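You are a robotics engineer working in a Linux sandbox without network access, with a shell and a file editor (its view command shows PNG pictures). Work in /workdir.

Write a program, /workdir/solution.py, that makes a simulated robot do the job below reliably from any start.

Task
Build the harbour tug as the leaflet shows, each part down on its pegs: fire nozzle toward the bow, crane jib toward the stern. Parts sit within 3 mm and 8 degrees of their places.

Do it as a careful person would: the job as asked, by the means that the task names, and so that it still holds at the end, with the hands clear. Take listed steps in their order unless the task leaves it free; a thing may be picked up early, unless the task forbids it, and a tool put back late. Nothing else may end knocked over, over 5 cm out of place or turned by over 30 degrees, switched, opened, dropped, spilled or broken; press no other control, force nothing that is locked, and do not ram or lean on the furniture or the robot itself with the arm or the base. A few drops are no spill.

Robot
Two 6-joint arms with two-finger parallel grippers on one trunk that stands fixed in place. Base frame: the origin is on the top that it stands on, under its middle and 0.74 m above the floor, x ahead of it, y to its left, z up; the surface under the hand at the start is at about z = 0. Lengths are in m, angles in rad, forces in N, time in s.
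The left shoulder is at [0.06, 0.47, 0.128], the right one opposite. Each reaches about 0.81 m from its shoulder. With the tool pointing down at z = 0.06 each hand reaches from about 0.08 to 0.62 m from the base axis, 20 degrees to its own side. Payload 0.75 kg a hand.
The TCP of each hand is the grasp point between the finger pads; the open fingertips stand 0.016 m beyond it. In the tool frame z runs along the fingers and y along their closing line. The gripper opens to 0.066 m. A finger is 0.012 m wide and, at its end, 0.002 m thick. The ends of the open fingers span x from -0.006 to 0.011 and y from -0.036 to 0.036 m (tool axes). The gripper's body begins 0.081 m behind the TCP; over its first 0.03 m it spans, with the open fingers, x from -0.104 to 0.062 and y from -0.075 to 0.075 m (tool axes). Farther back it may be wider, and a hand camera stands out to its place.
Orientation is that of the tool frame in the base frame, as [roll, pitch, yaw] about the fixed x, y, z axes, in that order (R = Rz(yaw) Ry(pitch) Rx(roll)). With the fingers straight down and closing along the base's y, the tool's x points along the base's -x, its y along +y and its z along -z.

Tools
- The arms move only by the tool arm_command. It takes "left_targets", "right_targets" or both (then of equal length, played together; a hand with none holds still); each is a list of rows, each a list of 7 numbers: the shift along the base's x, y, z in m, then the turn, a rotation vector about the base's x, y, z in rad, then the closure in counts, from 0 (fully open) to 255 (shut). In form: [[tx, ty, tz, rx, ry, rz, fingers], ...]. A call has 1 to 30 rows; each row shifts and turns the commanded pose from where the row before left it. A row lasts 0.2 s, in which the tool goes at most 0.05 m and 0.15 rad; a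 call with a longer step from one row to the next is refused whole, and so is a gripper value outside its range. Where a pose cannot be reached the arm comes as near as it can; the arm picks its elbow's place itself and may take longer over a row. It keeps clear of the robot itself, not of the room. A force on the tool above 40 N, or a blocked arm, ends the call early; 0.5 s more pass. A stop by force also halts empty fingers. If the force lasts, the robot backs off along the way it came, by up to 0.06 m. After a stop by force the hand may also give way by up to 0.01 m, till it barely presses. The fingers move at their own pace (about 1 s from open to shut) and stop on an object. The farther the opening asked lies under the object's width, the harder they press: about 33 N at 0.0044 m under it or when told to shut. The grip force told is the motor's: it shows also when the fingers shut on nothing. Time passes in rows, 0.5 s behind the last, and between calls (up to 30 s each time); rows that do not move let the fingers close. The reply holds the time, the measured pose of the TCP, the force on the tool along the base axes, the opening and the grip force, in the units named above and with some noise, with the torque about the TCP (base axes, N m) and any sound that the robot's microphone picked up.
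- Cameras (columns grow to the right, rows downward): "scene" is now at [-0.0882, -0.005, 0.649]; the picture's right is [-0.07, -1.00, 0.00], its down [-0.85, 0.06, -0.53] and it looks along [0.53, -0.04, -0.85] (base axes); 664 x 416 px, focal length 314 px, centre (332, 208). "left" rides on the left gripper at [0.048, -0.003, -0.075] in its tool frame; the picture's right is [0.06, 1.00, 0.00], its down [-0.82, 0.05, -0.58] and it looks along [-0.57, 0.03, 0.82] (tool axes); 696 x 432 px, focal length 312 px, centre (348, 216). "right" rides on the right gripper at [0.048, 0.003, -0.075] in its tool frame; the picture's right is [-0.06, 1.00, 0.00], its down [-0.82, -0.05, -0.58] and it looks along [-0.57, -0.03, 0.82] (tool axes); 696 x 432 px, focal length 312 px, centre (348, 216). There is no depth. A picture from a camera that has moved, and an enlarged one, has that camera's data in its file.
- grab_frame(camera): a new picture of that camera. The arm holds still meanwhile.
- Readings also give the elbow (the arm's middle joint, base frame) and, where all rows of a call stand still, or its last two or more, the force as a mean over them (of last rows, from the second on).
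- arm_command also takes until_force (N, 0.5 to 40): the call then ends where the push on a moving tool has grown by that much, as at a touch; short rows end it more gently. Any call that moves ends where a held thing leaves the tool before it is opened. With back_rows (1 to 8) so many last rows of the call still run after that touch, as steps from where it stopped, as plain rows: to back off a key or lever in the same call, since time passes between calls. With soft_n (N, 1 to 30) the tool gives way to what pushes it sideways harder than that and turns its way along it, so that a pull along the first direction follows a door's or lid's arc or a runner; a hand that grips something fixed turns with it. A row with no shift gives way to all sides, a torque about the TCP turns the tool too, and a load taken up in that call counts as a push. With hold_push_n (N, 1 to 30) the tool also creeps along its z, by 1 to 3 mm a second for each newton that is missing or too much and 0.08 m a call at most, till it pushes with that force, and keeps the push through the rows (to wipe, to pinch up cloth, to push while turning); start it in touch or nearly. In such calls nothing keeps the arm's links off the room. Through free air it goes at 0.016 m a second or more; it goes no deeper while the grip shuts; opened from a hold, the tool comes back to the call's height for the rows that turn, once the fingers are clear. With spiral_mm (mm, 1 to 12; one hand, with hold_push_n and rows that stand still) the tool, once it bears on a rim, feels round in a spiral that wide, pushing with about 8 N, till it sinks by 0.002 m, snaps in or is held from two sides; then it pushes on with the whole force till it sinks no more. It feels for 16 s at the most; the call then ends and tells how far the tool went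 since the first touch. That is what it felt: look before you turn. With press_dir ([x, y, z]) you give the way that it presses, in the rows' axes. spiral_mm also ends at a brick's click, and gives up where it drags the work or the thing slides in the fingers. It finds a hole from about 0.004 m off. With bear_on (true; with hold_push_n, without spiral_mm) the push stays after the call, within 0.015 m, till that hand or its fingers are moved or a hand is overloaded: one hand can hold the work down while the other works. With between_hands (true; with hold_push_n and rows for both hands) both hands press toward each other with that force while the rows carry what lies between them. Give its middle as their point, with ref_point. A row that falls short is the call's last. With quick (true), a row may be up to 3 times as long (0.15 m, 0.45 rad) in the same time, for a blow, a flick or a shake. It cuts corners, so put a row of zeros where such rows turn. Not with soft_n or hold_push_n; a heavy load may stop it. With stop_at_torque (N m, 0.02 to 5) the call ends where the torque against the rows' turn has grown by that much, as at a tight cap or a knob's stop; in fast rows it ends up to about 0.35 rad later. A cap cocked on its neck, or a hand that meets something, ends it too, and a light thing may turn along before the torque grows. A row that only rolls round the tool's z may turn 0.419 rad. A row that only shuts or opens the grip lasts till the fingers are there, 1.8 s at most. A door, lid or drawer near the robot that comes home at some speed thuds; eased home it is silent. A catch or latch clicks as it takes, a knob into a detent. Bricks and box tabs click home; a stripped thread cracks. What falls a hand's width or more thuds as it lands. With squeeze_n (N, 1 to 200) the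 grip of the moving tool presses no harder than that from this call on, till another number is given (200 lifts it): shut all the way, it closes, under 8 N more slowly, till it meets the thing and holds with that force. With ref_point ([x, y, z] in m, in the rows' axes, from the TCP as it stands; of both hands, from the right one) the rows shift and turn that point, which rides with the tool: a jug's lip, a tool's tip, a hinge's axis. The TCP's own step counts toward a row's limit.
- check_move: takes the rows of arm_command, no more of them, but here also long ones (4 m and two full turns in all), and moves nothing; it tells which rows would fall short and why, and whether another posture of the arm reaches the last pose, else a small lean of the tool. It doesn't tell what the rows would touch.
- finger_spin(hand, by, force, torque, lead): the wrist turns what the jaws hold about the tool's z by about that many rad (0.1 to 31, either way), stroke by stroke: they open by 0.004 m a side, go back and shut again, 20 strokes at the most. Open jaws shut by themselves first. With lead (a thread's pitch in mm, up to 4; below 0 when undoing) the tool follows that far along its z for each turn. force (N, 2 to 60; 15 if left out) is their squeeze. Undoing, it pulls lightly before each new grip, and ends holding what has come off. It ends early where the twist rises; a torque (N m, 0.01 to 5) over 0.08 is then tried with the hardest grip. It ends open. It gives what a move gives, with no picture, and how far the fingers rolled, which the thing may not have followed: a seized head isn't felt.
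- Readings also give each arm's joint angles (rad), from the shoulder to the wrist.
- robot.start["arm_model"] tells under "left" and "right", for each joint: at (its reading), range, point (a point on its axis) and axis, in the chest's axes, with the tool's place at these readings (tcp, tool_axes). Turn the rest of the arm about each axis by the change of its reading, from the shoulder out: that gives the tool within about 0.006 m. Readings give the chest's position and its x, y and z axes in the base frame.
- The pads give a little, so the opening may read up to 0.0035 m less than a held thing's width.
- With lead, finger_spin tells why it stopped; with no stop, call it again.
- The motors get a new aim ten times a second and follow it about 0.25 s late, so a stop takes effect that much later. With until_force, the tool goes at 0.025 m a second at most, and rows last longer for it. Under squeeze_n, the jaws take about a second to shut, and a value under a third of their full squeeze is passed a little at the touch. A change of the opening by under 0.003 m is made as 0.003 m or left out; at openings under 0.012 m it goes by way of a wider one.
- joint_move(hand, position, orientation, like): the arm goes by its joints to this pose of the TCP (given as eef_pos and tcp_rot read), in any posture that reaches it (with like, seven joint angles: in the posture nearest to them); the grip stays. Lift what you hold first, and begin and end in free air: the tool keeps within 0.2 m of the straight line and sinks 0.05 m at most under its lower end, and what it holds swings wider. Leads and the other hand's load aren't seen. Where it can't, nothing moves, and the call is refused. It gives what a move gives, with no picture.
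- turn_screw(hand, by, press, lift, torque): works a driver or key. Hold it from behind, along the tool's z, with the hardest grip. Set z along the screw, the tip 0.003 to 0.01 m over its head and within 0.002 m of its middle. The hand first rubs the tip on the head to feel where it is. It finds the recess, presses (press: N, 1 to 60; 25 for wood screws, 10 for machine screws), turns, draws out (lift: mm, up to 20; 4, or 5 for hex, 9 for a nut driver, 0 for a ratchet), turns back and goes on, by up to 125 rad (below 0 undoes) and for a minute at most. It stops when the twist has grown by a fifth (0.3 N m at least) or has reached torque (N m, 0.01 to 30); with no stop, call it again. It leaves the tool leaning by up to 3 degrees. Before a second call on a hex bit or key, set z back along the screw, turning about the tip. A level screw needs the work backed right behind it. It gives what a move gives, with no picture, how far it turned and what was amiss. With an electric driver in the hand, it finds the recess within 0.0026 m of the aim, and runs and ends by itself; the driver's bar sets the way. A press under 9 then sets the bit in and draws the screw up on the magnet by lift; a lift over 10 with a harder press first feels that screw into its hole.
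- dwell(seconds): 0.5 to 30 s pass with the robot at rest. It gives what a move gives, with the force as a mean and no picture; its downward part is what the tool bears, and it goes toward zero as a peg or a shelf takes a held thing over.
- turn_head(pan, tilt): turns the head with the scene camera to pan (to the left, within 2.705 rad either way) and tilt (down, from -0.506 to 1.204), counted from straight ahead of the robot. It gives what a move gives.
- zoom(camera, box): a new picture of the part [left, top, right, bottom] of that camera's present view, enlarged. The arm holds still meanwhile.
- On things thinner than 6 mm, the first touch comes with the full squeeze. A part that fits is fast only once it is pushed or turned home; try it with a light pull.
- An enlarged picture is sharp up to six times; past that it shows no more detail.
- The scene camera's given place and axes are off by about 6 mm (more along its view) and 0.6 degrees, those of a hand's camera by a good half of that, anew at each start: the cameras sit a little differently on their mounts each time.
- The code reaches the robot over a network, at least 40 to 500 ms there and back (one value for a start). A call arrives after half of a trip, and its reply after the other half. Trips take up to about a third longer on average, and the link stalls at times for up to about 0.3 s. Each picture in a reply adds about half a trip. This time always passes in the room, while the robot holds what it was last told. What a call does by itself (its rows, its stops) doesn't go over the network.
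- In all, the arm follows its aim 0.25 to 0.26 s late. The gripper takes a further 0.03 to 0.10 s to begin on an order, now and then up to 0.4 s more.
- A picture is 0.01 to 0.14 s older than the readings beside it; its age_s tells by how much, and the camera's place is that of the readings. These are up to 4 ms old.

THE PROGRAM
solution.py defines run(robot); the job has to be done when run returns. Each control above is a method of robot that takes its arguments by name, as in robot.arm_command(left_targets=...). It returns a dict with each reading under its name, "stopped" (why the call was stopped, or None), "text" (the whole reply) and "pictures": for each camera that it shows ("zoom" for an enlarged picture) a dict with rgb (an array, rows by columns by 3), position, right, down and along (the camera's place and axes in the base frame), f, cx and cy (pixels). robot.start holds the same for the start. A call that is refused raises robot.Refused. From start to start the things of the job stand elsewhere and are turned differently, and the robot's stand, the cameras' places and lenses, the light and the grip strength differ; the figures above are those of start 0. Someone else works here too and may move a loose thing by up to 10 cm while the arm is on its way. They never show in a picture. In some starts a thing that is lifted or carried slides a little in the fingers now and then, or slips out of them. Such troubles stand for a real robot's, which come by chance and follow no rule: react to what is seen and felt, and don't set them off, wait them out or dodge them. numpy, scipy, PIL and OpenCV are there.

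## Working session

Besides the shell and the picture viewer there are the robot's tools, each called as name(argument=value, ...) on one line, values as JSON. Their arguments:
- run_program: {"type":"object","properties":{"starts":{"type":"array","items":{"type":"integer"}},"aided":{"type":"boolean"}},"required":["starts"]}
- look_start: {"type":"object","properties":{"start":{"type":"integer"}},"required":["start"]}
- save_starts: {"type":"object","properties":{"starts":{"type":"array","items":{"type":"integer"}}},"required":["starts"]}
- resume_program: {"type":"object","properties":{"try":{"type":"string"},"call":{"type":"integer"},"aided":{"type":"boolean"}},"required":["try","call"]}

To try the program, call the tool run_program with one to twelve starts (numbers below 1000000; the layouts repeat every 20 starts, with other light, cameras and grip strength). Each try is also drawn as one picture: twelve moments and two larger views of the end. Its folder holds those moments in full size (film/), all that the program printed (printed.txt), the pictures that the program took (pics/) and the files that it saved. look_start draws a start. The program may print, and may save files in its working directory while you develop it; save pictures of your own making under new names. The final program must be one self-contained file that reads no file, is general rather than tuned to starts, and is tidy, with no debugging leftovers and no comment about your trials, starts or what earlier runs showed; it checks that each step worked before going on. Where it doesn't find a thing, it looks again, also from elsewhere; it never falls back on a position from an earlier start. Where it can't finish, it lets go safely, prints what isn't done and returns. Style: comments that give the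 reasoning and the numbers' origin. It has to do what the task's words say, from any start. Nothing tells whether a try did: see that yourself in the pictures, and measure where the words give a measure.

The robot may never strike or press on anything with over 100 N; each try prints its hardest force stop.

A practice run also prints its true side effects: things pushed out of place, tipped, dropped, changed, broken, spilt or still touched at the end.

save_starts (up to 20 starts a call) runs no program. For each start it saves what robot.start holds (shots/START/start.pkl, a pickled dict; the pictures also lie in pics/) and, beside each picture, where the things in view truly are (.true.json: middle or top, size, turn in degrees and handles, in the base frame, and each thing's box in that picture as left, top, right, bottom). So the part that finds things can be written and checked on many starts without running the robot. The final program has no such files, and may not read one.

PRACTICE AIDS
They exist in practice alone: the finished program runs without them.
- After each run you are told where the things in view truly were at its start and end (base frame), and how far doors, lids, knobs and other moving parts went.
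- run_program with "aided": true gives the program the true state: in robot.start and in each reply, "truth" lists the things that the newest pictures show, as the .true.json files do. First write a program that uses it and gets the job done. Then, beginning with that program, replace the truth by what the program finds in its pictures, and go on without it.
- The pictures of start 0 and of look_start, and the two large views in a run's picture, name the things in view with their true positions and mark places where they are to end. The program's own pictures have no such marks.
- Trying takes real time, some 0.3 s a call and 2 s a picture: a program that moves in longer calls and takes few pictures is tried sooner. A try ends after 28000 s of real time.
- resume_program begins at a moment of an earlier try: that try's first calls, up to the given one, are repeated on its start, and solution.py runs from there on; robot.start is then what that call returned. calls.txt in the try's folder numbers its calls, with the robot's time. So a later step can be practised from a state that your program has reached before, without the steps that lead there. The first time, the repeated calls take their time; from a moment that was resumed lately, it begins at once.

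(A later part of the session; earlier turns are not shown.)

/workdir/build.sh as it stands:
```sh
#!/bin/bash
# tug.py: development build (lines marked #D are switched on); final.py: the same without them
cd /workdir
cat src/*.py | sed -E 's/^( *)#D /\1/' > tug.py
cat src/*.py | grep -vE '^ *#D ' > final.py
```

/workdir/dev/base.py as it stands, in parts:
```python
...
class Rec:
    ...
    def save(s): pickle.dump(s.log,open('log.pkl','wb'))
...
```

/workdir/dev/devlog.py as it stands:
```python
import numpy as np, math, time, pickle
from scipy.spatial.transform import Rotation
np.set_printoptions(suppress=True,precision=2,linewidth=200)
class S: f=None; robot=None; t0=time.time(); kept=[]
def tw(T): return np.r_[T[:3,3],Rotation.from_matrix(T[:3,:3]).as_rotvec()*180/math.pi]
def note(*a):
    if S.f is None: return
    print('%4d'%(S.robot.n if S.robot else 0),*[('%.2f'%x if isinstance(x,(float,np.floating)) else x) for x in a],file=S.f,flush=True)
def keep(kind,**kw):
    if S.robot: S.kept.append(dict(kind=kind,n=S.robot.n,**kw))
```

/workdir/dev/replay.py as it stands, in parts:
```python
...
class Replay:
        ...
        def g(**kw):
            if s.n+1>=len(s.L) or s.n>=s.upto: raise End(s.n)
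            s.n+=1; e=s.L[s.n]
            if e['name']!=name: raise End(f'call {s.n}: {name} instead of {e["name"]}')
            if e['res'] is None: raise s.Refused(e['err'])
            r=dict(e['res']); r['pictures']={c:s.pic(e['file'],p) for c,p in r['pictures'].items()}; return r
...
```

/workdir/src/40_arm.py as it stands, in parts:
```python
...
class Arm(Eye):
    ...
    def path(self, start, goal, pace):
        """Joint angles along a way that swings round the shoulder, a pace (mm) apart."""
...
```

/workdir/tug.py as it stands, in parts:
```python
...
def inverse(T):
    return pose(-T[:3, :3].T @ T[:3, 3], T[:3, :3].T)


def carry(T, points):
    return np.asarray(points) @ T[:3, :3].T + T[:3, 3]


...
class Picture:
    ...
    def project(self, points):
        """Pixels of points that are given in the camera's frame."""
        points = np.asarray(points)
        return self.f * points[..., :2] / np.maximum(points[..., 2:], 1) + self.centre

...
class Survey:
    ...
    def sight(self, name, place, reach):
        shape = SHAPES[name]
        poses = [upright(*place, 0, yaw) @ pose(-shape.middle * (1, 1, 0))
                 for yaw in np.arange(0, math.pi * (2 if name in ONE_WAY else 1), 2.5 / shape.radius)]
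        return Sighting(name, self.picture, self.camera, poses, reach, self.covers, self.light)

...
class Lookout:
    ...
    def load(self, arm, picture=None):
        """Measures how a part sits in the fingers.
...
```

```bash
cd /workdir; cat src/70_build.py
```

```text
# --------------------------------------------------------------------------
# Building.
# --------------------------------------------------------------------------

class Builder:
    TRIES = 10    # at a step, before it is given up

    def __init__(self, robot):
        self.arms = [Arm(robot, side) for side in ("left", "right")]
        head = Head(robot)
        self.gauge = Gauge(*self.arms, head)
        self.room = Room(self.gauge, self.arms)
        self.planner, self.look = Planner(self.room), Lookout(self.room, head)
        self.refused, self.upset, self.lost_near = robot.Refused, False, None

    def do(self, step):
        """Brings a step's part onto its pegs, by way of a stopover or two if need be."""
        for _ in range(3):
            self.advance(step)
            if step in self.room.built:
                return
        raise Impasse(f"the {step.name} comes no nearer to its place")

    def advance(self, step):
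        """Brings a step's part onto its pegs, or to a place from where that can be done."""
        if not any(part.name == step.name for part in self.room.loose):
            self.look.search(self.lost_near)
        parts = [part for part in self.room.loose if part.name == step.name]
        if not parts:
            raise Impasse(f"the {step.name} is nowhere to be seen")
        # Of two alike, one that sits badly on the tug comes first.
        parts = [part for part in parts if part.pose[2, 3] > DECK_HEIGHT / 2] or parts
        finishes = self.planner.finishes(step, but=parts[0])
        for pick in itertools.islice(self.planner.choices(parts, finishes), 40):
            arm, hold = pick.arm, pick.hold
            T = pick.part.pose @ pick.turn @ hold.tool
            if self.room.go(arm, T @ LOOK, min(FULL_GAP, hold.width + TO_TAKE), [T]):
                break
        else:
            raise Impasse(f"no hand can take the {step.name}")
        #D note('PICK', step.name, arm.name, 'cost', pick.cost, 'direct', pick.direct, 'width', hold.width, 'lean', tilt_of(hold.tool @ DOWN) / DEG, 'at', tw(pick.part.pose), 'q', arm.joints_for(T))
        try:
            self.take(pick)
            if pick.direct:
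                self.build_in(arm, step)
            else:
                self.set_down(arm, finishes)
        except Mishap:
            self.planner.blame(pick)
            raise

    def take(self, pick):
        """Grips a part that the hand is looking at, and lifts it."""
        arm, part, hold = pick.arm, pick.part, pick.hold
        part.pose = part.pose @ pick.turn
        self.lost_near = part.pose[:3, 3]
        if not self.look.loose_part(arm, part):
            self.room.loose.remove(part)
            raise Mishap(f"the {part.name} is no longer there")
        T = part.pose @ hold.tool
        if self.room.clearance(arm, raised(T, 1), arm.gap, but=part) < -0.5:
            raise Mishap(f"there is no room to grip the {part.name}")
        arm.move(T @ pose((0, 0, -24)), pace=15)
        # Each move misses by 1 to 2 mm, and the next makes up for what is steady in that.
        for _ in range(4):
            arm.move(T, pace=10)
            miss = np.linalg.norm((arm.tool - T)[:3, 3])
            #D note('   pick miss', (arm.tool - T)[:3, 3])
            if miss < 2.5:
                break
        if miss > 4:
            raise Mishap(f"the {arm.name} hand doesn't get down to the {part.name}")
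        arm.grip(0)
        #D note('   grip gap', arm.gap, 'of', hold.width, tw(inverse(T) @ arm.tool))
        # The pads give by up to 3.5 mm.
        if not (8 if hold.skew else hold.width - 4.5) < arm.gap < hold.width + 1:
            raise Mishap(f"the fingers haven't got the {part.name} by its sides")
        # The fingers centre and square the part; along them it stays where it stood.
        held = inverse(hold.tool) @ upright(0, 0, 0, hold.skew)
        held[[0, 2], 3] = (inverse(arm.tool) @ part.pose)[[0, 2], 3]
        self.room.loose.remove(part)
        arm.load, arm.load_quality = Part(part.name, held), 0.7
        arm.move(raised(T, 25), pace=8)
        self.look.load(arm)

    def set_down(self, arm, finishes):
        """Stands the held part on the table, where a hand can take it to build it in."""
        name = arm.load.name
        for _ in range(3):
            for T in itertools.islice(self.planner.stopovers(arm, finishes), 20):
                if self.room.go(arm, raised(T, 40), then=[T]):
                    break
            else:
                raise Impasse(f"there is no free place for the {name}")
            #D note('SET DOWN', name, tw(T @ arm.load.pose))
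            planned = arm.load.pose
            # A part that can't be made out is set down as it was last seen.
            with contextlib.suppress(Mishap):
                self.look.load(arm)
            if not apart(planned, arm.load.pose, 8, 6):
                break
        T = raised(T, -carry(T @ arm.load.pose, SHAPES[name].corners)[:, 2].min())
        arm.move(raised(T, 8), pace=10)
        # The table's height is known to 3 mm, and the arm is soft.
        arm.move(raised(T, -3), pace=2.5, touch=True)
        place = arm.tool @ arm.load.pose
        #D note('   down at', tw(place))
        self.room.loose.append(Part(name, upright(*place[:2, 3], 0, yaw_of(place))))
        self.let_go(arm, TO_TAKE)
        arm.move(arm.eased(arm.tool @ LOOK, 0), pace=15)

    def let_go(self, arm, room):
        """Eases the push, opens the fingers by so much and draws them clear of the surface."""
        T = arm.tool
        arm.move(raised(T, 0.5), touch=True)
        arm.load = None
        arm.grip(min(arm.gap + 1 + room, FULL_GAP))
        arm.move(raised(T, 12), pace=6)

    def build_in(self, arm, step):
        """Carries the held part over its pegs, sets it on them and checks it there."""
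        T, turn = self.carry_over(arm, step)
        # The last tries feel about, as the pegs are hidden under the part.
        for nudge in ((0, 0), (0, 0), (0, 1.2), (0, -1.2), (1.2, 0), (-1.2, 0)):
            arm.move(raised(T, HOVER), pace=8)
            seat = self.aim(arm, step) @ turn
            #D note('   aim moved', tw(inverse(T) @ seat @ inverse(arm.load.pose)), 'q', arm.joints_for(T))
            planned, T = T, seat @ inverse(arm.load.pose)
            if (apart(planned, T, 8, 8) or not arm.reaches(T)
                    or self.room.clearance(arm, raised(T, 2), arm.gap + TO_LEAVE - 2) < -0.5):
                T, turn = self.carry_over(arm, step)
            elif self.push_home(arm, seat @ pose((*nudge, 0))):
                break
        else:
            raise Mishap(f"the {step.name} doesn't go onto its pegs")
        self.let_go(arm, TO_LEAVE)
        arm.move(arm.eased(raised(arm.tool, HOVER), 0), pace=10)
        self.check(arm, step)

    def carry_over(self, arm, step):
        """Brings the held part above its pegs. Gives the tool's pose at the seat, and the part's turn."""
        for _, turn in self.planner.seatings(arm, step, inverse(arm.load.pose), arm.gap + 1):
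            T = self.gauge.hull @ self.room.seat(step) @ turn @ inverse(arm.load.pose)
            if self.room.go(arm, arm.eased(raised(T, HOVER + 22), 0), then=[raised(T, HOVER), T]):
                return T, turn
        raise Mishap(f"the {step.name} can't be set in as it is held")

    def aim(self, arm, step):
        """Measures the held part and its seat in the same picture. Gives the seat (true frame)."""
        round_seat = carry(self.gauge.hull @ self.room.seat(step), grid((-30, 30), (-30, 30), 0))
        wide = arm.shoot()
        zoom = arm.zoom(np.vstack([carry(arm.tool @ arm.load.pose, SHAPES[step.name].corners), round_seat]), 1.1)
        self.look.load(arm, zoom)
        return self.look.seat(arm, step, [wide, zoom])

    def push_home(self, arm, seat):
        """Lowers the held part onto its pegs, and says whether it went all the way down.

        The pegs' bevels guide a part that is up to 1.5 mm off, and a move
        misses by about 1 mm. A part that lands on the pegs is tried again.
        """
        T = seat @ inverse(arm.load.pose)
        for _ in range(2):
            for height in (PEG_HEIGHT + 13, PEG_HEIGHT + 5):
                arm.move(raised(T, height), pace=5)
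                #D note('   stage', height, tw(inverse(raised(seat, height)) @ arm.tool @ arm.load.pose))
            # The arm gives by about 1 mm a newton, and a part needs up to 10 N.
            for depth, stuck in ((2, PEG_HEIGHT - 0.5), (3, PEG_HEIGHT - 2), (7, PEG_HEIGHT - 2), (12, 0)):
                arm.move(raised(T, -depth), pace=3, touch=True)
                height = (inverse(seat) @ arm.tool @ arm.load.pose)[2, 3]
                #D note('   pushed', depth, tw(inverse(seat) @ arm.tool @ arm.load.pose))
                if not 0.8 < height < stuck:
                    break
            if height < 2:
                # It may have slid up the fingers instead of down the pegs.
                self.look.load(arm)
                #D note('   seen', tw(inverse(seat) @ arm.tool @ arm.load.pose))
                return (inverse(seat) @ arm.tool @ arm.load.pose)[2, 3] < 2
        return False

    def check(self, arm, step):
        """Looks at a part that has been let go, and notes it as built if it sits in its place."""
        shape, seat = SHAPES[step.name], self.gauge.hull @ self.room.seat(step)
        # Until that is seen, it counts as a loose part, which would be set in anew.
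        part = Part(step.name, seat)
        self.room.loose.append(part)
        pictures = [arm.shoot(), arm.zoom(carry(seat, shape.corners), 1.8)]
        seat = self.look.seat(arm, step, pictures, [(shape, seat)])
        fit = self.look.built_part(arm, pictures[1], step.name, seat, spread((0.5, 0.5, 1.5), (1.5, 1.5, 3)))
        off = inverse(seat) @ arm.camera @ fit.T
        #D note('CHECK', step.name, 'q', fit.quality, tw(off))
        # The task allows 3 mm and 8 degrees.
        if fit.quality < self.look.SURE or apart(off, np.eye(4), 2.5, 6):
            raise Mishap(f"the {step.name} doesn't sit in its place")
        self.room.loose.remove(part)
        yaw = 0 if step.name == "capstan" else yaw_of(off)
        self.room.built[step] = self.room.seat(step) @ upright(*off[:2, 3].clip(-0.3, 0.3), 0, yaw)

    def recover(self):
        """Frees both hands after a mishap."""
        for arm in self.arms:
            if arm.adrift or arm.load or not arm.parked_at(arm.tool):
                arm.grip(0 if arm.load else min(FULL_GAP, arm.gap + TO_TAKE))
                if arm.load and arm.gap < 5:
                    self.lost_near, arm.load = arm.tool[:3, 3], None
                    #D note('LOST near', self.lost_near)
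                arm.move(arm.eased(raised(arm.tool, 35), 0), pace=8)
                if arm.adrift:
                    arm.anchor()
        if self.look.lost_hull:
            self.look.find_hull()
        for arm in self.arms:
            if arm.load:
                step = next(step for step in LEAFLET if step not in self.room.built)
                self.set_down(arm, self.planner.finishes(step))

    def persist(self, action, *arguments):
        """Repeats an action till it goes through, tidying up after each mishap. Says whether it did."""
        impasses = 0
        for _ in range(self.TRIES):
            try:
                if self.upset:
                    self.recover()
                self.upset = False
                action(*arguments)
                return True
            except (Mishap, self.refused) as mishap:
                #D note('MISHAP', mishap)
                print(f"Setback: {mishap}.")
                self.upset, impasses = True, impasses + isinstance(mishap, Impasse)
                if impasses == 2:
                    break
        return False

    def build(self):
        """Gauges both arms on the hull, finds everything else and follows the leaflet."""
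        look = self.look
        stages = [*[(arm.anchor,) for arm in self.arms], (look.find_hull,),
                  *[(look.calibrate, arm) for arm in self.arms],
                  (look.find_hull,), (look.find_furniture,), (look.search,),
                  #D (lambda: keep('room', hull=self.gauge.hull, cards=self.room.cards, wall=self.room.wall, loose=[(p.name, p.pose) for p in self.room.loose], state=self.gauge.state.copy()) or note('missing', look.missing()),),
                  *[(self.do, step) for step in LEAFLET]]
        for stage in stages:
            if not self.persist(*stage):
                break
        look.lost_hull = False
        self.persist(self.room.park_both)


def run(robot):
    builder = Builder(robot)
    builder.build()
    left = [step.name for step in LEAFLET if step not in builder.room.built]
    print("Not built in: " + ", ".join(left) + "." if left else "The tug is built.")
```

```bash
cd /workdir; ls runs; ls runs/*021* | head -40; cat dev/svdebug.py; cat dev/mock.py; cat dev/sv3.py; cat dev/replay.py; cat dev/pics.py; nproc; free -g; df -h /workdir
```

```text
002_start1
003_start6
004_start6
005_start6
006_start6
007_start6
008_start6
009_start6
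010_start6
011_start6
012_start21
013_start20
013_start25
013_start28
013_start33
013_start36
013_start38
014_start36
015_start20
016_start20
017_start20
018_start20
019_start40
019_start41
019_start42
019_start43
019_start44
019_start45
019_start46
019_start47
020_start48
020_start49
020_start50
020_start51
020_start52
020_start53
020_start54
020_start55
021_start56
021_start57
021_start58
021_start59
021_start60
021_start61
021_start64
021_start69
021_start71
021_start72
021_start74
021_start75
runs/021_start56:
calls.txt
film
film.png
kept.pkl
log.pkl
notes.txt
pics
printed.txt
solution.py
tug_used.txt

runs/021_start57:
calls.txt
film
film.png
kept.pkl
log.pkl
notes.txt
pics
printed.txt
solution.py
tug_used.txt

runs/021_start58:
calls.txt
film
film.png
kept.pkl
log.pkl
notes.txt
pics
printed.txt
solution.py
tug_used.txt

runs/021_start59:
calls.txt
film
film.png
"""svdebug.py run upto x y: replays a run and shows each survey round a place"""
from replay import *
import tug
run,upto,x,y=sys.argv[1],int(sys.argv[2]),float(sys.argv[3]),float(sys.argv[4])
tiles=[]; S=[]
old=Survey.parts
def parts(s,names):
    px=s.picture.project(carry(inverse(s.camera),[(x,y,20)]))[0]
    if s.picture.inside(px[None],10)[0] and s.picture.rgb[int(px[1]),int(px[0])].max()>0:
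        c=px.astype(int); r=110; P=np.pad(s.picture.rgb,((r,r),(r,r),(0,0)))[c[1]:c[1]+2*r,c[0]:c[0]+2*r]
        O=np.pad(np.kron(s.odd*155+s.open*100,np.ones((2,2),np.uint8)),r+2)[c[1]+2:c[1]+2+2*r,c[0]+2:c[0]+2+2*r]
        tiles.append(np.vstack([P,np.dstack([O]*3)])); S.append(copy.deepcopy(s))
    return old(s,names)
Survey.parts=parts
replay(run,upto)
Image.fromarray(np.hstack(tiles)).resize((len(tiles)*330,660)).save('/tmp/a.png'); pickle.dump(S,open('/tmp/surveys.pkl','wb'))
"""planner test without the simulator: exact kinematics, true poses"""
import sys,json,glob,pickle,time; sys.path[:0]=['/workdir','/workdir/dev']
import devlog, tug
from tug import *
V=np.load('/workdir/dev/selfcol.npy')
def cyl(X,R,H):
    a=np.hypot(X[...,0],X[...,1])-R; b=X[...,2]-H
    return np.hypot(a.clip(min=0),b.clip(min=0))+np.minimum(np.maximum(a,b),0)
def meets(arm,T):
    S=V[2:].reshape(-1,4); X=carry(T,S[:,:3]); Y=X-(*arm.shoulder[:2],0)
    return (np.minimum(cyl(Y,*V[:2]),cyl(Y,102,8))-S[:,3]).min()<2
class Bot:
    class Refused(Exception): pass
    def __init__(s): s.start=pickle.load(open('/workdir/shots/0/start.pkl','rb')); s.n=0; s.asked=0
def send(a,aims,rest=2):
    a.robot.n+=1; a.gap=np.interp(-a.closure,-np.array(a.CLOSURES),a.GAPS)
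    if a.closure==255: a.gap=a.robot.width-0.7
def follow(a,steps,touch):
    a.joints=steps[-1]; a.aim=a.forward(a.joints); send(a,[])
    if touch and a.load: 
        floor=a.robot.floor; h=(a.tool@a.load.pose)[2,3]
        if h<floor: a.joints=a.joints_for(raised(a.tool,floor-h))
def refusals(a,poses,gap,alone=False):
    a.robot.asked+=1; st=a.steps(poses,35)
    return [len(st)-1-k for k,q in enumerate(st) if meets(a,a.forward(q)) or q[4]>2.199]
Arm.send,Arm.follow,Arm.refusals=send,follow,refusals
def layout(s):
    f=glob.glob(f'/workdir/rooms/{s}.pkl')
    if f: return pickle.load(open(f[0],'rb'))
    things={}
    for f in glob.glob(f'/workdir/shots/{s}/pics/*.true.json'):
        for t in json.load(open(f))['things']: things[(t['name'],round(t['centre'][0],2),round(t['centre'][1],2))]=t
    loose=[]
    for t in things.values():
        T=upright(*np.array(t['centre'][:2])*1000,0,t['yaw']*DEG)
        if t['name']=='tug hull': hull=raised(T,66)
        elif t['name'] in SHAPES: loose.append((t['name'],T@pose(-SHAPES[t['name']].middle*(1,1,0))))
    x=max(492,max(T[0,3] for _,T in loose if abs(T[1,3])<450)+30)
    return dict(hull=hull,loose=loose,cards=[upright(x,y,0) for y in (-285,210)],wall=min(-600,min(T[1,3] for _,T in loose)-60))
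def make(room):
    bot=Bot(); devlog.S.robot=bot; b=Builder(bot); b.gauge.place[:]=*room['hull'][:3,3],yaw_of(room['hull'])
    b.room.cards,b.room.wall=room['cards'],room['wall']; b.room.loose=[Part(n,T.copy()) for n,T in room['loose']]
    for a in b.arms: a.joints=a.joints_for(a.rest); a.aim=a.rest; a.adrift=False
    b.look.loose_part=lambda arm,part:True; b.look.load=lambda *a:None
    def search(near): raise Impasse('search')
    b.look.search=search
    take,sd=b.take,b.set_down
    def take2(pick):
        bot.width=pick.hold.width; bot.picks.append(pick); take(pick)
    def sd2(*a): bot.floor=0; sd(*a)
    def aim(arm,step): seat=b.gauge.hull@b.room.seat(step); bot.floor=seat[2,3]; return seat
    def check(arm,step): b.room.built[step]=b.room.seat(step)
    b.take,b.set_down,b.aim,b.check=take2,sd2,aim,check; bot.picks=[]
    return bot,b
def test(s,room):
    bot,b=make(room); t=time.process_time(); out=[]
    for step in LEAFLET:
        if not any(p.name==step.name for p in b.room.loose): b.room.built[step]=b.room.seat(step); continue
        n=len(bot.picks); ok=b.persist(b.do,step)
        P=bot.picks[n:]
        if not ok: out.append('FAILED '+step.name+str([p.pose[:2,3].round() for p in b.room.loose if p.name==step.name])); b.room.built[step]=b.room.seat(step); b.room.loose.remove(next(p for p in b.room.loose if p.name==step.name)) if any(p.name==step.name for p in b.room.loose) else 0; [setattr(a,'load',None) for a in b.arms]
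        elif len(P)>1 or P[0].cost>3: out.append(step.name+':'+'>'.join('%s%.1f%s'%(p.arm.name[0],p.cost,'*' if p.hold.skew else '') for p in P))
    print(s,'cpu %.0f moves %d asks %d'%(time.process_time()-t,bot.n,bot.asked),'; '.join(out),flush=True)
if __name__=='__main__':
    if '-v' in sys.argv: devlog.S.f=sys.stdout
    for s in [int(a) for a in sys.argv[1:] if a!='-v']: test(s,layout(s))
import sys; sys.path[:0]=['/workdir','/workdir/dev']
from sv import *
from collections import Counter
D=pickle.load(open('dev/survey.pkl','rb')); ims=[]
for st in map(int,sys.argv[1:]):
    d=D[st]; allf=[]
    for M,cam in d['views']:
        M.rgb=M.rgb.astype(np.uint8); M._blurred={}; t0=time.time()
        S=Survey(M,cam,[(s,inverse(cam)@T) for s,T in [(HULL_BODY,d["hull"]),(ROBOT_BODY,np.eye(4))]+[(CARD,T) for T in d["cards"]]]); F=S.parts(list(SHAPES))
        allf+=[s for s in F if all(np.linalg.norm(s.pose[:2,3]-o.pose[:2,3])>10 for o in allf)]
        im=cv2.resize(M.rgb,S.odd.shape[::-1]).astype(np.float32); im[S.open==0]*=0.6; im[S.odd>0]=(255,0,255); ims.append(im.astype(np.uint8)[:480,:664])
        print(st,'time %.1f'%(time.time()-t0),'min q %.2f p %.2f'%(min(s.quality for s in F),min(s.paint for s in F)))
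    need=Counter(n for n,_,_ in LEAFLET); got=Counter(s.name for s in allf); print('  missing',dict(need-got),'extra',dict(got-need))
    for n,W in d['truth']:
        m=[s for s in allf if s.name==n and np.linalg.norm(s.pose[:2,3]-W[:2,3])<5]
        if not m: print('   not found',n,W[:2,3])
        elif n!='capstan':
            e=wrap(yaw_of(m[0].pose)-yaw_of(W)) if n in ONE_WAY else wrap(2*(yaw_of(m[0].pose)-yaw_of(W)))/2
            if abs(e)>3*DEG: print('   yaw off',n,e/DEG)
    d['found']=[(s.name,s.pose) for s in allf]
sheet(ims,3,'/tmp/a.png')
"""a robot that gives back what a run's log holds"""
import sys; sys.path[:0]=['/workdir','/workdir/dev']
from fitmodel import *
import devlog
class End(Exception): pass
class Replay:
    class Refused(Exception): pass
    def __init__(s,run,upto=10**9,notes=True):
        s.L=load_log(run); s.n=0; s.upto=upto; d=glob.glob(f'/workdir/runs/{run}*')[0]; s.dir=d
        s.start=dict(s.L[0]['res']); s.start['pictures']={c:s.pic(f'{d}/pics/000_{c}.png',p) for c,p in s.start['pictures'].items()}
        devlog.S.robot=s; devlog.S.f=sys.stdout if notes else None
    def pic(s,f,p): return dict(p,rgb=np.array(Image.open(f).convert('RGB')))
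    def __getattr__(s,name):
        def g(**kw):
            if s.n+1>=len(s.L) or s.n>=s.upto: raise End(s.n)
            s.n+=1; e=s.L[s.n]
            if e['name']!=name: raise End(f'call {s.n}: {name} instead of {e["name"]}')
            if e['res'] is None: raise s.Refused(e['err'])
            r=dict(e['res']); r['pictures']={c:s.pic(e['file'],p) for c,p in r['pictures'].items()}; return r
        return g
def replay(run,upto,notes=False):
    r=Replay(run,upto,notes); b=Builder(r)
    try: b.build()
    except End as e: print('ended',e)
    return b
"""pics.py out cols scale run:n run:n ... : montage of the pictures of these calls"""
from fitmodel import *
import subprocess,functools
get=functools.lru_cache(None)(load_log)
fs=[]
for a in sys.argv[4:]:
    r,n=a.split(':'); L=get(r if '_' in r else '%s_start%s'%(sorted(glob.glob(f'/workdir/runs/*_start{r}'))[-1].split('/')[-1][:3],r))
    for k in n.split(','):
        lo,_,hi=k.partition('-'); fs+=[e['file'] for e in L[int(lo):int(hi or lo)+1] if 'file' in e]
subprocess.run([sys.executable,'/workdir/tools/mont.py']+sys.argv[1:4]+fs)
2
               total        used        free      shared  buff/cache   available
Mem:               3           0           3           0           0           3
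Swap:              0           0           0
Filesystem      Size  Used Avail Use% Mounted on
/dev/vda        252G  5.0G   77G   7% /
```

```bash
cd /workdir; ./build.sh; ls runs/021_start56/film; ./py -c "
from PIL import Image
import glob
for f in sorted(glob.glob('runs/021_start56/film/*'))[-3:]+['runs/021_start56/film.png']: print(f,Image.open(f).size)
"; for d in runs/021_*; do echo $d $(tail -n 3 $d/printed.txt | tr '\n' ' '); done
```

```text
00_0s.png
01_37s.png
02_78s.png
03_130s.png
04_167s.png
05_262s.png
06_408s.png
07_562s.png
08_735s.png
09_862s.png
10_1010s.png
11_1138s.png
runs/021_start56/film/09_862s.png (640, 400)
runs/021_start56/film/10_1010s.png (640, 400)
runs/021_start56/film/11_1138s.png (640, 400)
runs/021_start56/film.png (1280, 1000)
runs/021_start56 Setback: no hand can take the fire nozzle. Not built in: fire nozzle, smoke stack, smoke stack, roof, mast, radar. calls 666 real 2271
runs/021_start57 The tug is built. calls 958 real 2626
runs/021_start58 The tug is built. calls 968 real 2822
runs/021_start59 Setback: the bollard is no longer there. The tug is built. calls 883 real 2742
runs/021_start60 The tug is built. calls 1061 real 2270
runs/021_start61 The tug is built. calls 825 real 2136
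runs/021_start64 Setback: the mast is nowhere to be seen. Not built in: mast, radar. calls 1406 real 3316
runs/021_start69 Setback: the towing post is no longer there. The tug is built. calls 1067 real 3187
runs/021_start71 Setback: the left hand doesn't get down to the radar. The tug is built. calls 1020 real 3000
runs/021_start72 Setback: the bollard is no longer there. The tug is built. calls 1117 real 3068
runs/021_start74 The tug is built. calls 938 real 2554
runs/021_start75 Setback: there is no room to grip the capstan. The tug is built. calls 974 real 2134
```

View /workdir/runs/021_start56/film.png

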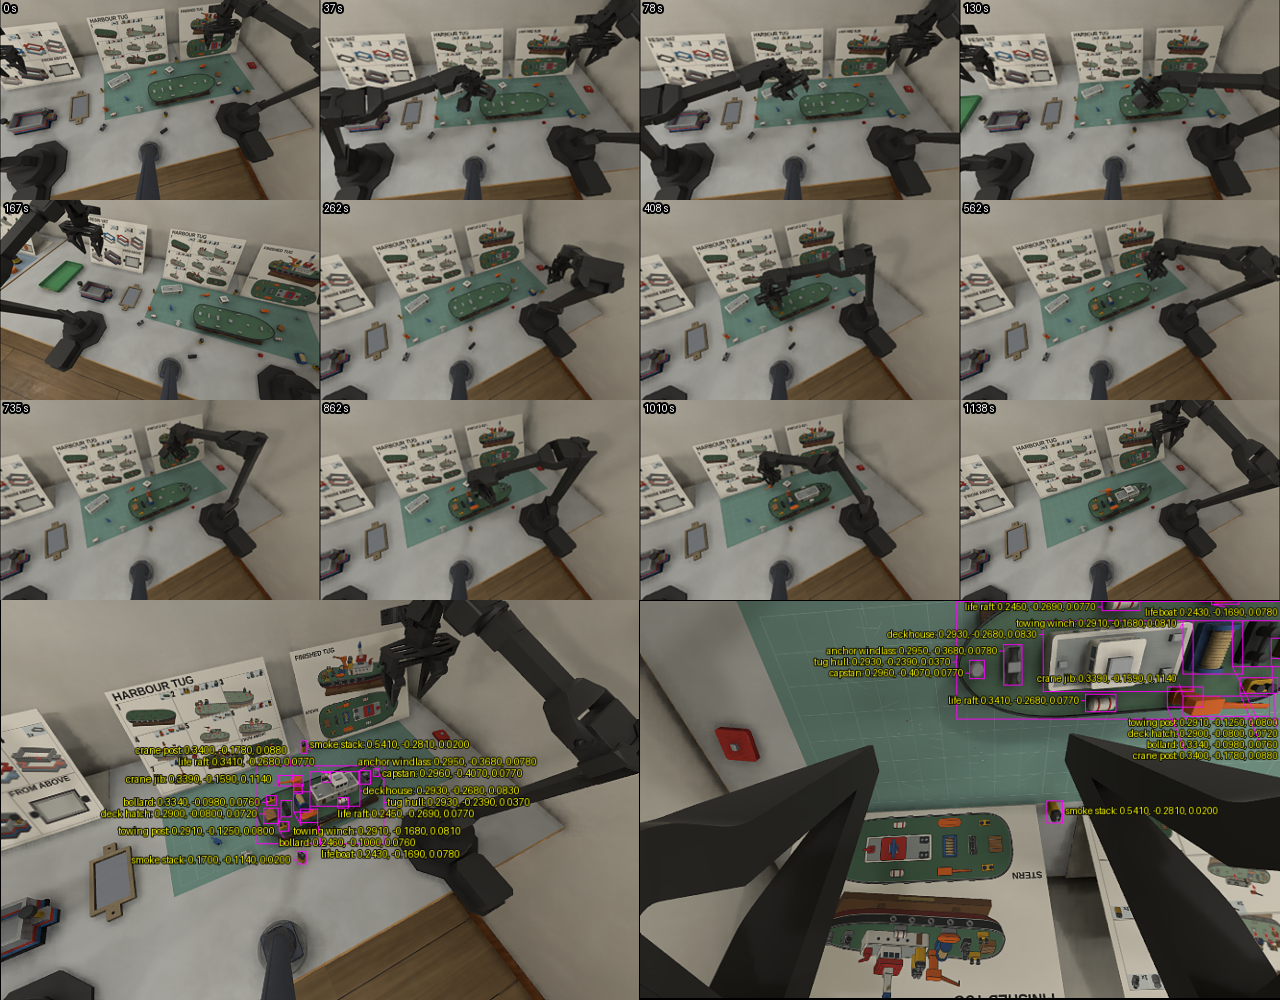

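```bash
cd /workdir; cat > dev/ends.py <<'E'
"""ends.py prefix: the last hand picture of each run of a batch (the check of the radar)"""
import sys,glob; from PIL import Image, ImageDraw
fs=sorted(glob.glob(f'/workdir/runs/{sys.argv[1]}*')); W,H=464,288; S=Image.new('RGB',(W*4,H*((len(fs)+3)//4)))
for k,d in enumerate(fs):
    p=[f for f in sorted(glob.glob(d+'/pics/*.png'),key=lambda f:int(f.split('/')[-1].split('_')[0])) if 'zoom' not in f][-1]
    im=Image.open(p).convert('RGB').resize((W,H)); ImageDraw.Draw(im).text((4,4),d.split('/')[-1],fill='yellow'); S.paste(im,(k%4*W,k//4*H))
S.save('/tmp/a.png')
E
ls runs/021_start57/pics | tail -4; ./py dev/ends.py 021
```

```text
996_right.json
996_right.png
997_zoom.json
997_zoom.png
```

View /tmp/a.png

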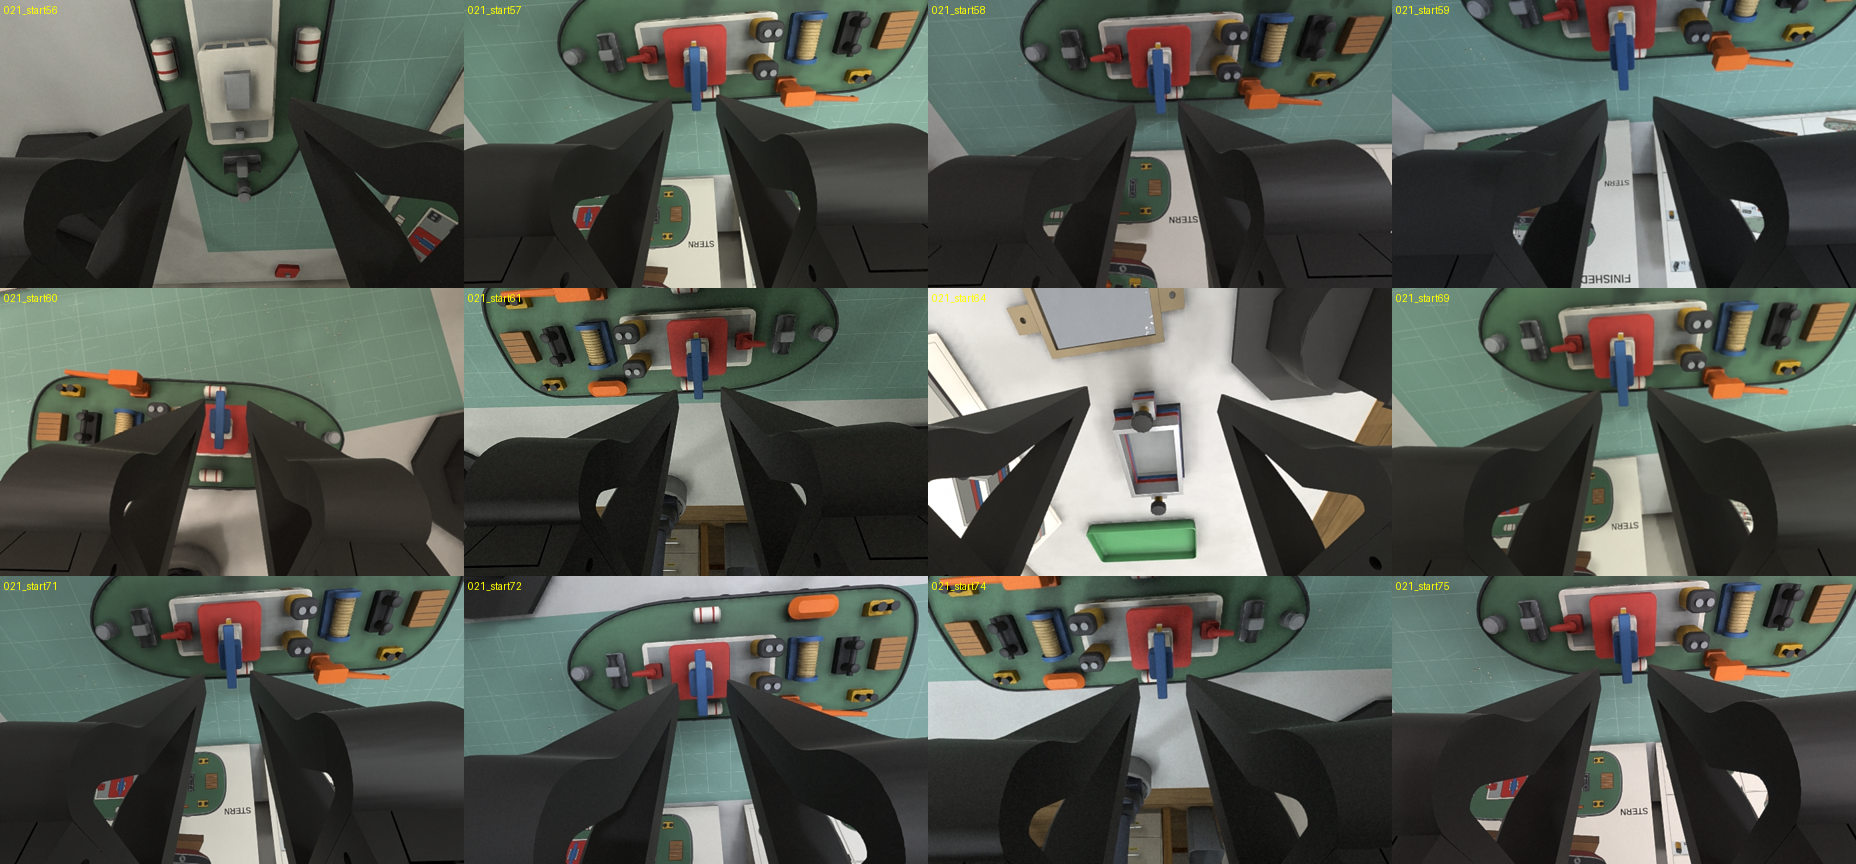

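```bash
cd /workdir; grep -nE "survey|next view|missing" runs/021_start64/notes.txt | cut -c1-260 | head -50; ls -la /tmp/surveys.pkl; cp runs/021_start64/tug_used.txt /tmp/tug021.py; diff /tmp/tug021.py tug.py
```

```text
32:  93 survey scene 1306 [('lifeboat', array([ 181., -537.])), ('smoke stack', array([ 114., -160.])), ('capstan', array([ 173., -275.])), ('life raft', array([ 302., -492.])), ('crane post', array([186., -67.])), ('towing winch', array([ 385., -453.])), ('cr
33: 108 survey scene 359 [('anchor windlass', array([300., 305.])), ('crane jib', array([270., 238.])), ('smoke stack', array([ 116., -166.])), ('crane post', array([187., -73.])), ('life raft', array([411., 266.])), ('capstan', array([ 175., -281.])), ('radar
34: 108 next view left [241.26 554.52 210.    83.41 159.51   0.  ] 378.00 ['mast']
36: 114 survey left 60 [('towing post', array([470., -43.])), ('radar', array([474., 295.])), ('deckhouse', array([399., 162.])), ('bollard', array([429.,  52.])), ('life raft', array([401., 267.])), ('anchor windlass', array([292., 306.]))]
37: 114 next view left [368.14 326.31 210.   166.55 -68.26   0.  ] 91.80 ['mast']
39: 123 survey left 36 [('anchor windlass', array([296., 307.])), ('crane jib', array([265., 240.]))]
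40: 123 next view right [ 368.14 -326.31  210.    143.01 -109.31    0.  ] 84.00 ['mast']
43: 134 survey right 52 [('radar', array([485., 296.])), ('deckhouse', array([410., 163.])), ('bollard', array([441.,  51.])), ('towing post', array([482., -41.])), ('wheelhouse', array([ 451., -161.]))]
44: 134 next view right [ 241.26 -554.52  210.     38.96  175.73    0.  ] 66.00 ['mast']
46: 142 survey right 29 [('roof', array([ 416., -623.])), ('life raft', array([ 306., -492.]))]
47: 142 next view right [ 188.56 -623.21  210.    147.83 -102.69    0.  ] 45.60 ['mast']
49: 148 survey right 39 [('towing winch', array([ 393., -453.])), ('lifeboat', array([ 189., -536.]))]
50: 148 next view left [368.14 613.69 210.   179.8    8.52   0.  ] 44.40 ['mast']
53: 161 survey left 51 []
54: 161 next view right [ 368.14 -613.69  210.     38.96  175.73    0.  ] 31.40 ['mast']
57: 172 survey right 23 []
58: 172 next view left [241.26 554.52 210.   179.8    8.52   0.  ] 23.07 ['mast']
61: 185 survey left 20 [('anchor windlass', array([292., 306.]))]
62: 185 next view right [ 241.26 -554.52  210.    143.01  109.31    0.  ] 19.20 ['mast']
65: 195 survey right 16 []
66: 195 next view right [ 400.   -470.    210.    115.96 -137.67   -0.  ] 13.40 ['mast']
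68: 201 survey right 19 [('crane jib', array([273., 239.])), ('deckhouse', array([411., 164.])), ('bollard', array([441.,  52.])), ('towing post', array([483., -38.])), ('smoke stack', array([502., -89.])), ('bollard', array([ 502., -156.])), ('wheelhouse', ar
69: 201 next view left [  0.96 135.17 210.   180.    -0.34   0.  ] 11.00 ['mast']
72: 212 survey left 4 []
73: 212 next view left [ 241.26  385.48  210.     83.41 -159.51   -0.  ] 5.86 ['mast']
75: 219 survey left 26 [('anchor windlass', array([295., 305.]))]
76: 219 missing ['mast']
542:1073 survey scene 44 []
543:1077 survey scene 106 []
544:1077 next view right [ 400.   -470.    210.    115.96  137.67    0.  ] 33.00 ['mast']
546:1082 survey right 12 []
547:1082 next view right [ 241.26 -554.52  210.     38.96  175.73    0.  ] 6.40 ['mast']
549:1087 survey right 11 []
550:1087 next view right [ 368.14 -613.69  210.     38.96  175.73    0.  ] 2.04 ['mast']
552:1093 survey right 11 []
553:1093 next view right [ 260.   -470.    210.    115.96  137.67    0.  ] 0.41 ['mast']
555:1112 survey scene 1303 [('radar', array([481., 301.]))]
556:1126 survey scene 352 [('radar', array([483., 295.]))]
557:1126 next view left [400.   470.   210.   115.96 137.67   0.  ] 261.00 ['mast']
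559:1132 survey left 32 []
560:1132 next view left [260. 470. 210.   0. 180.   0.] 111.00 ['mast']
562:1140 survey left 41 []
563:1140 next view right [ 241.26 -554.52  210.     38.96  175.73    0.  ] 64.00 ['mast']
566:1152 survey right 32 []
567:1152 next view left [368.14 613.69 210.   179.8    8.52   0.  ] 62.68 ['mast']
570:1165 survey left 51 []
571:1165 next view right [ 495.03 -267.14  210.    143.01 -109.31    0.  ] 58.00 ['mast']
574:1176 survey right 42 [('radar', array([482., 302.]))]
575:1176 next view left [111.76 276.81 210.   109.58 142.8    0.  ] 45.00 ['mast']
578:1187 survey left 8 [('radar', array([478., 294.]))]
-rw-r--r-- 1 agent agent 48563553 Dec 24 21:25 /tmp/surveys.pkl
1008a1009,1011
>     # How far a joint stops short for its friction, as measured in free air,
>     # and the least move that is asked of it (rad).
>     FRICTION = np.array([1.7, 12.3, 7.2, 1.5, 3.3, 2.0]) * 1e-3
1027,1029c1030,1031
<         # How far a joint's command leads it at rest, after moving down and
<         # after moving up: friction, measured in free air and learned further.
<         self.lead = np.array([[-2.0, -26, -19, -2, -3, -3], [2, -3, -2, 2, 5, 3]]) * 1e-3
---
>         # How far a joint's command leads it at rest, friction apart; it is learned further.
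>         self.sag = np.array([0.5, -16.8, -11.5, 0, 3, 0]) * 1e-3
1125,1126c1127,1128
<         leads = self.lead.copy()
<         leads[:, 1] -= np.array([8e-5, 1e-5]) * (UPPER_ARM * math.sin(q[1]) + FOREARM * math.sin(q[1] + q[2]) - 420)
---
>         leads = self.sag + np.outer((-1, 1), self.FRICTION)
>         leads[:, 1] -= np.array([7.3e-5, 1.4e-5]) * (UPPER_ARM * math.sin(q[1]) + FOREARM * math.sin(q[1] + q[2]) - 420)
1130c1132,1135
<         """Takes up what the last move in free air showed of the joints' friction."""
---
>         """Takes up how far the last move in free air left the joints behind their command.
> 
>         The sag drifts with the posture. Of what it leaves, three quarters carry over to the next move.
>         """
1134c1139
<         self.lead[way, joints] += 0.1 * miss * (np.abs(self.travel) > 0.02)
---
>         self.sag += 0.3 * miss * (np.abs(self.travel) > 0.02)
1136c1141
<         self.bias = np.where(self.travel != 0, off[way, joints], np.clip(self.bias, high, low))
---
>         self.bias = np.where(self.travel != 0, 0.75 * off[way, joints], np.clip(self.bias, high, low))
1154c1159
<         What the last move was off by holds for some 30 mm of way.
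---
>         What the last move was off by holds for some 100 mm of way.
1161c1166
<             self.bias *= math.exp(-np.linalg.norm(change[:3]) * 400 / 30)
---
>             self.bias *= math.exp(-np.linalg.norm(change[:3]) * 400 / 100)
```

```bash
cd /workdir; cat > /tmp/t.py <<'E'
import sys; sys.path[:0]=['/workdir','/workdir/dev']
from replay import *
S=pickle.load(open('/tmp/surveys.pkl','rb')); tiles=[]
for s in S:
    px=s.picture.project(carry(inverse(s.camera),[(189,45,20)]))[0]; c=px.astype(int); r=110
    P=np.pad(s.picture.rgb,((r,r),(r,r),(0,0)))[c[1]:c[1]+2*r,c[0]:c[0]+2*r]
    O=np.pad(np.kron(s.odd*155+s.open*100,np.ones((2,2),np.uint8)),r+2)[c[1]+2:c[1]+2+2*r,c[0]+2:c[0]+2+2*r]
    tiles.append(np.vstack([P,np.dstack([O]*3)]))
    t=time.time(); g=s.sight('mast',(189,45),20); print(s.picture.size,g.quality,g.paint,g.length,time.time()-t, s.light)
Image.fromarray(np.hstack(tiles)).resize((len(tiles)*330,660)).save('/tmp/a.png')
E
./py /tmp/t.py
```

```text
Traceback (most recent call last):
  File "/tmp/t.py", line 9, in <module>
    t=time.time(); g=s.sight('mast',(189,45),20); print(s.picture.size,g.quality,g.paint,g.length,time.time()-t, s.light)
      ^^^^
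NameError: name 'time' is not defined. Did you mean: 'tiles'? Or did you forget to import 'time'?
```

View /tmp/a.png

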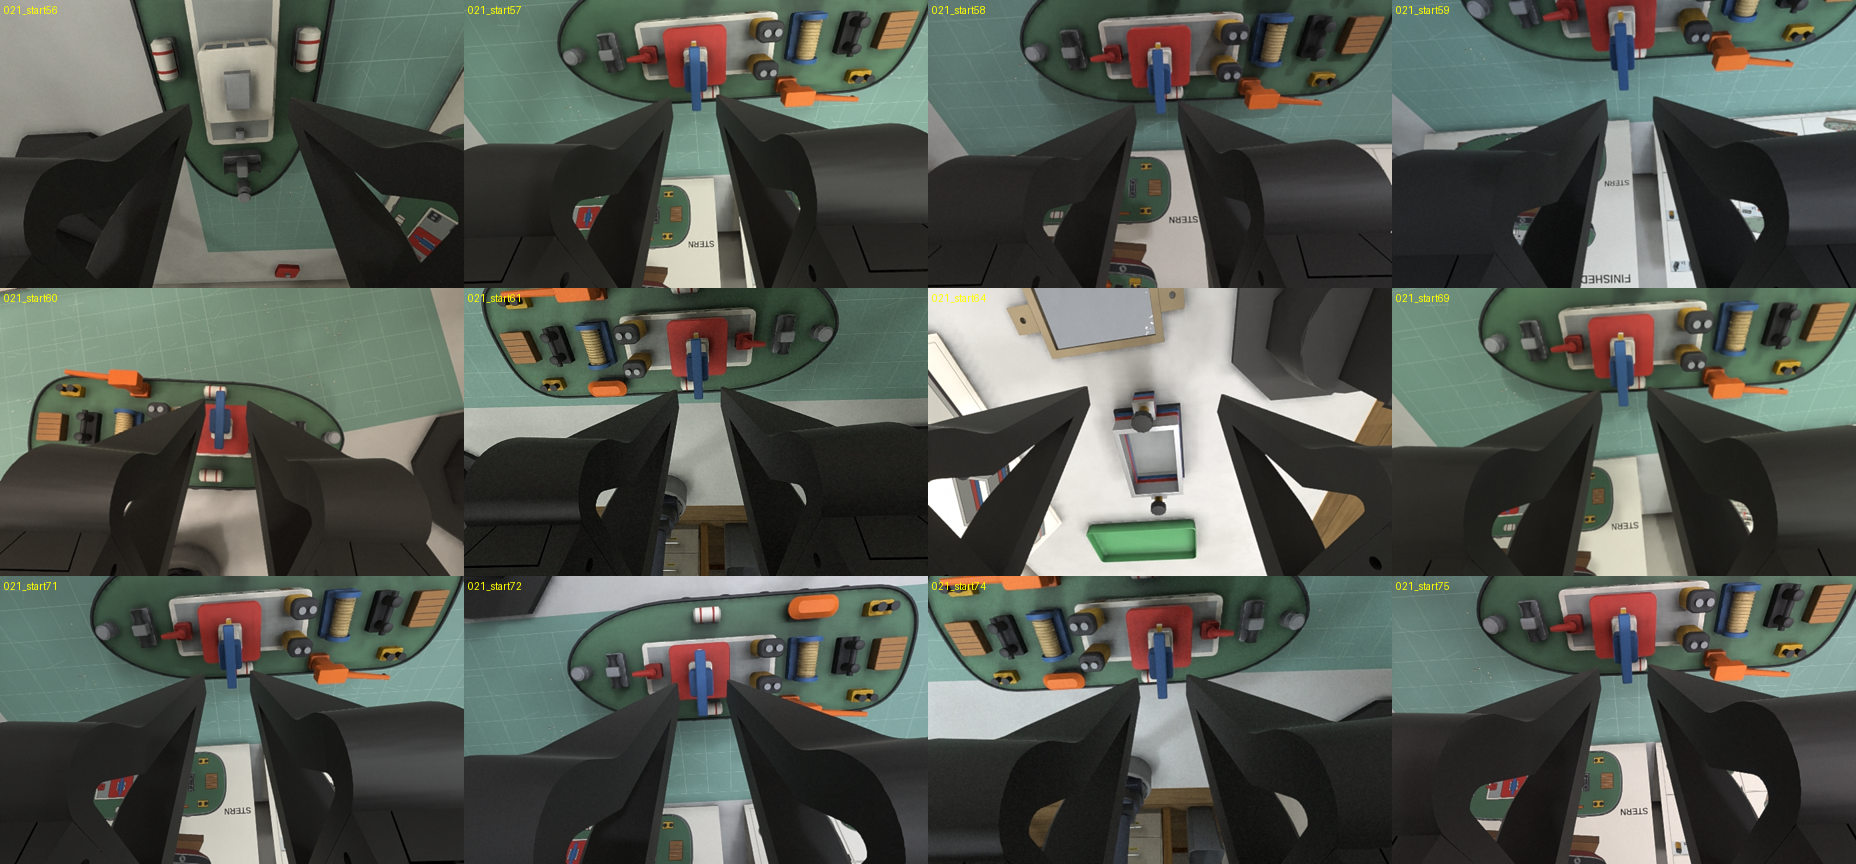

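```bash
cd /workdir; sed -i '1s/import sys;/import sys,time;/' /tmp/t.py; ./py /tmp/t.py
```

```text
[2656 1248] 0.6310817635417195 0.8018454762157468 348.37064386519614 0.15186238288879395 5.0998664
[2656 1248] 0.6450713526464239 0.809282357821969 366.38011172252453 0.1518702507019043 5.0875964
[696 864] 0 0 0 0.057370662689208984 5.030438
```

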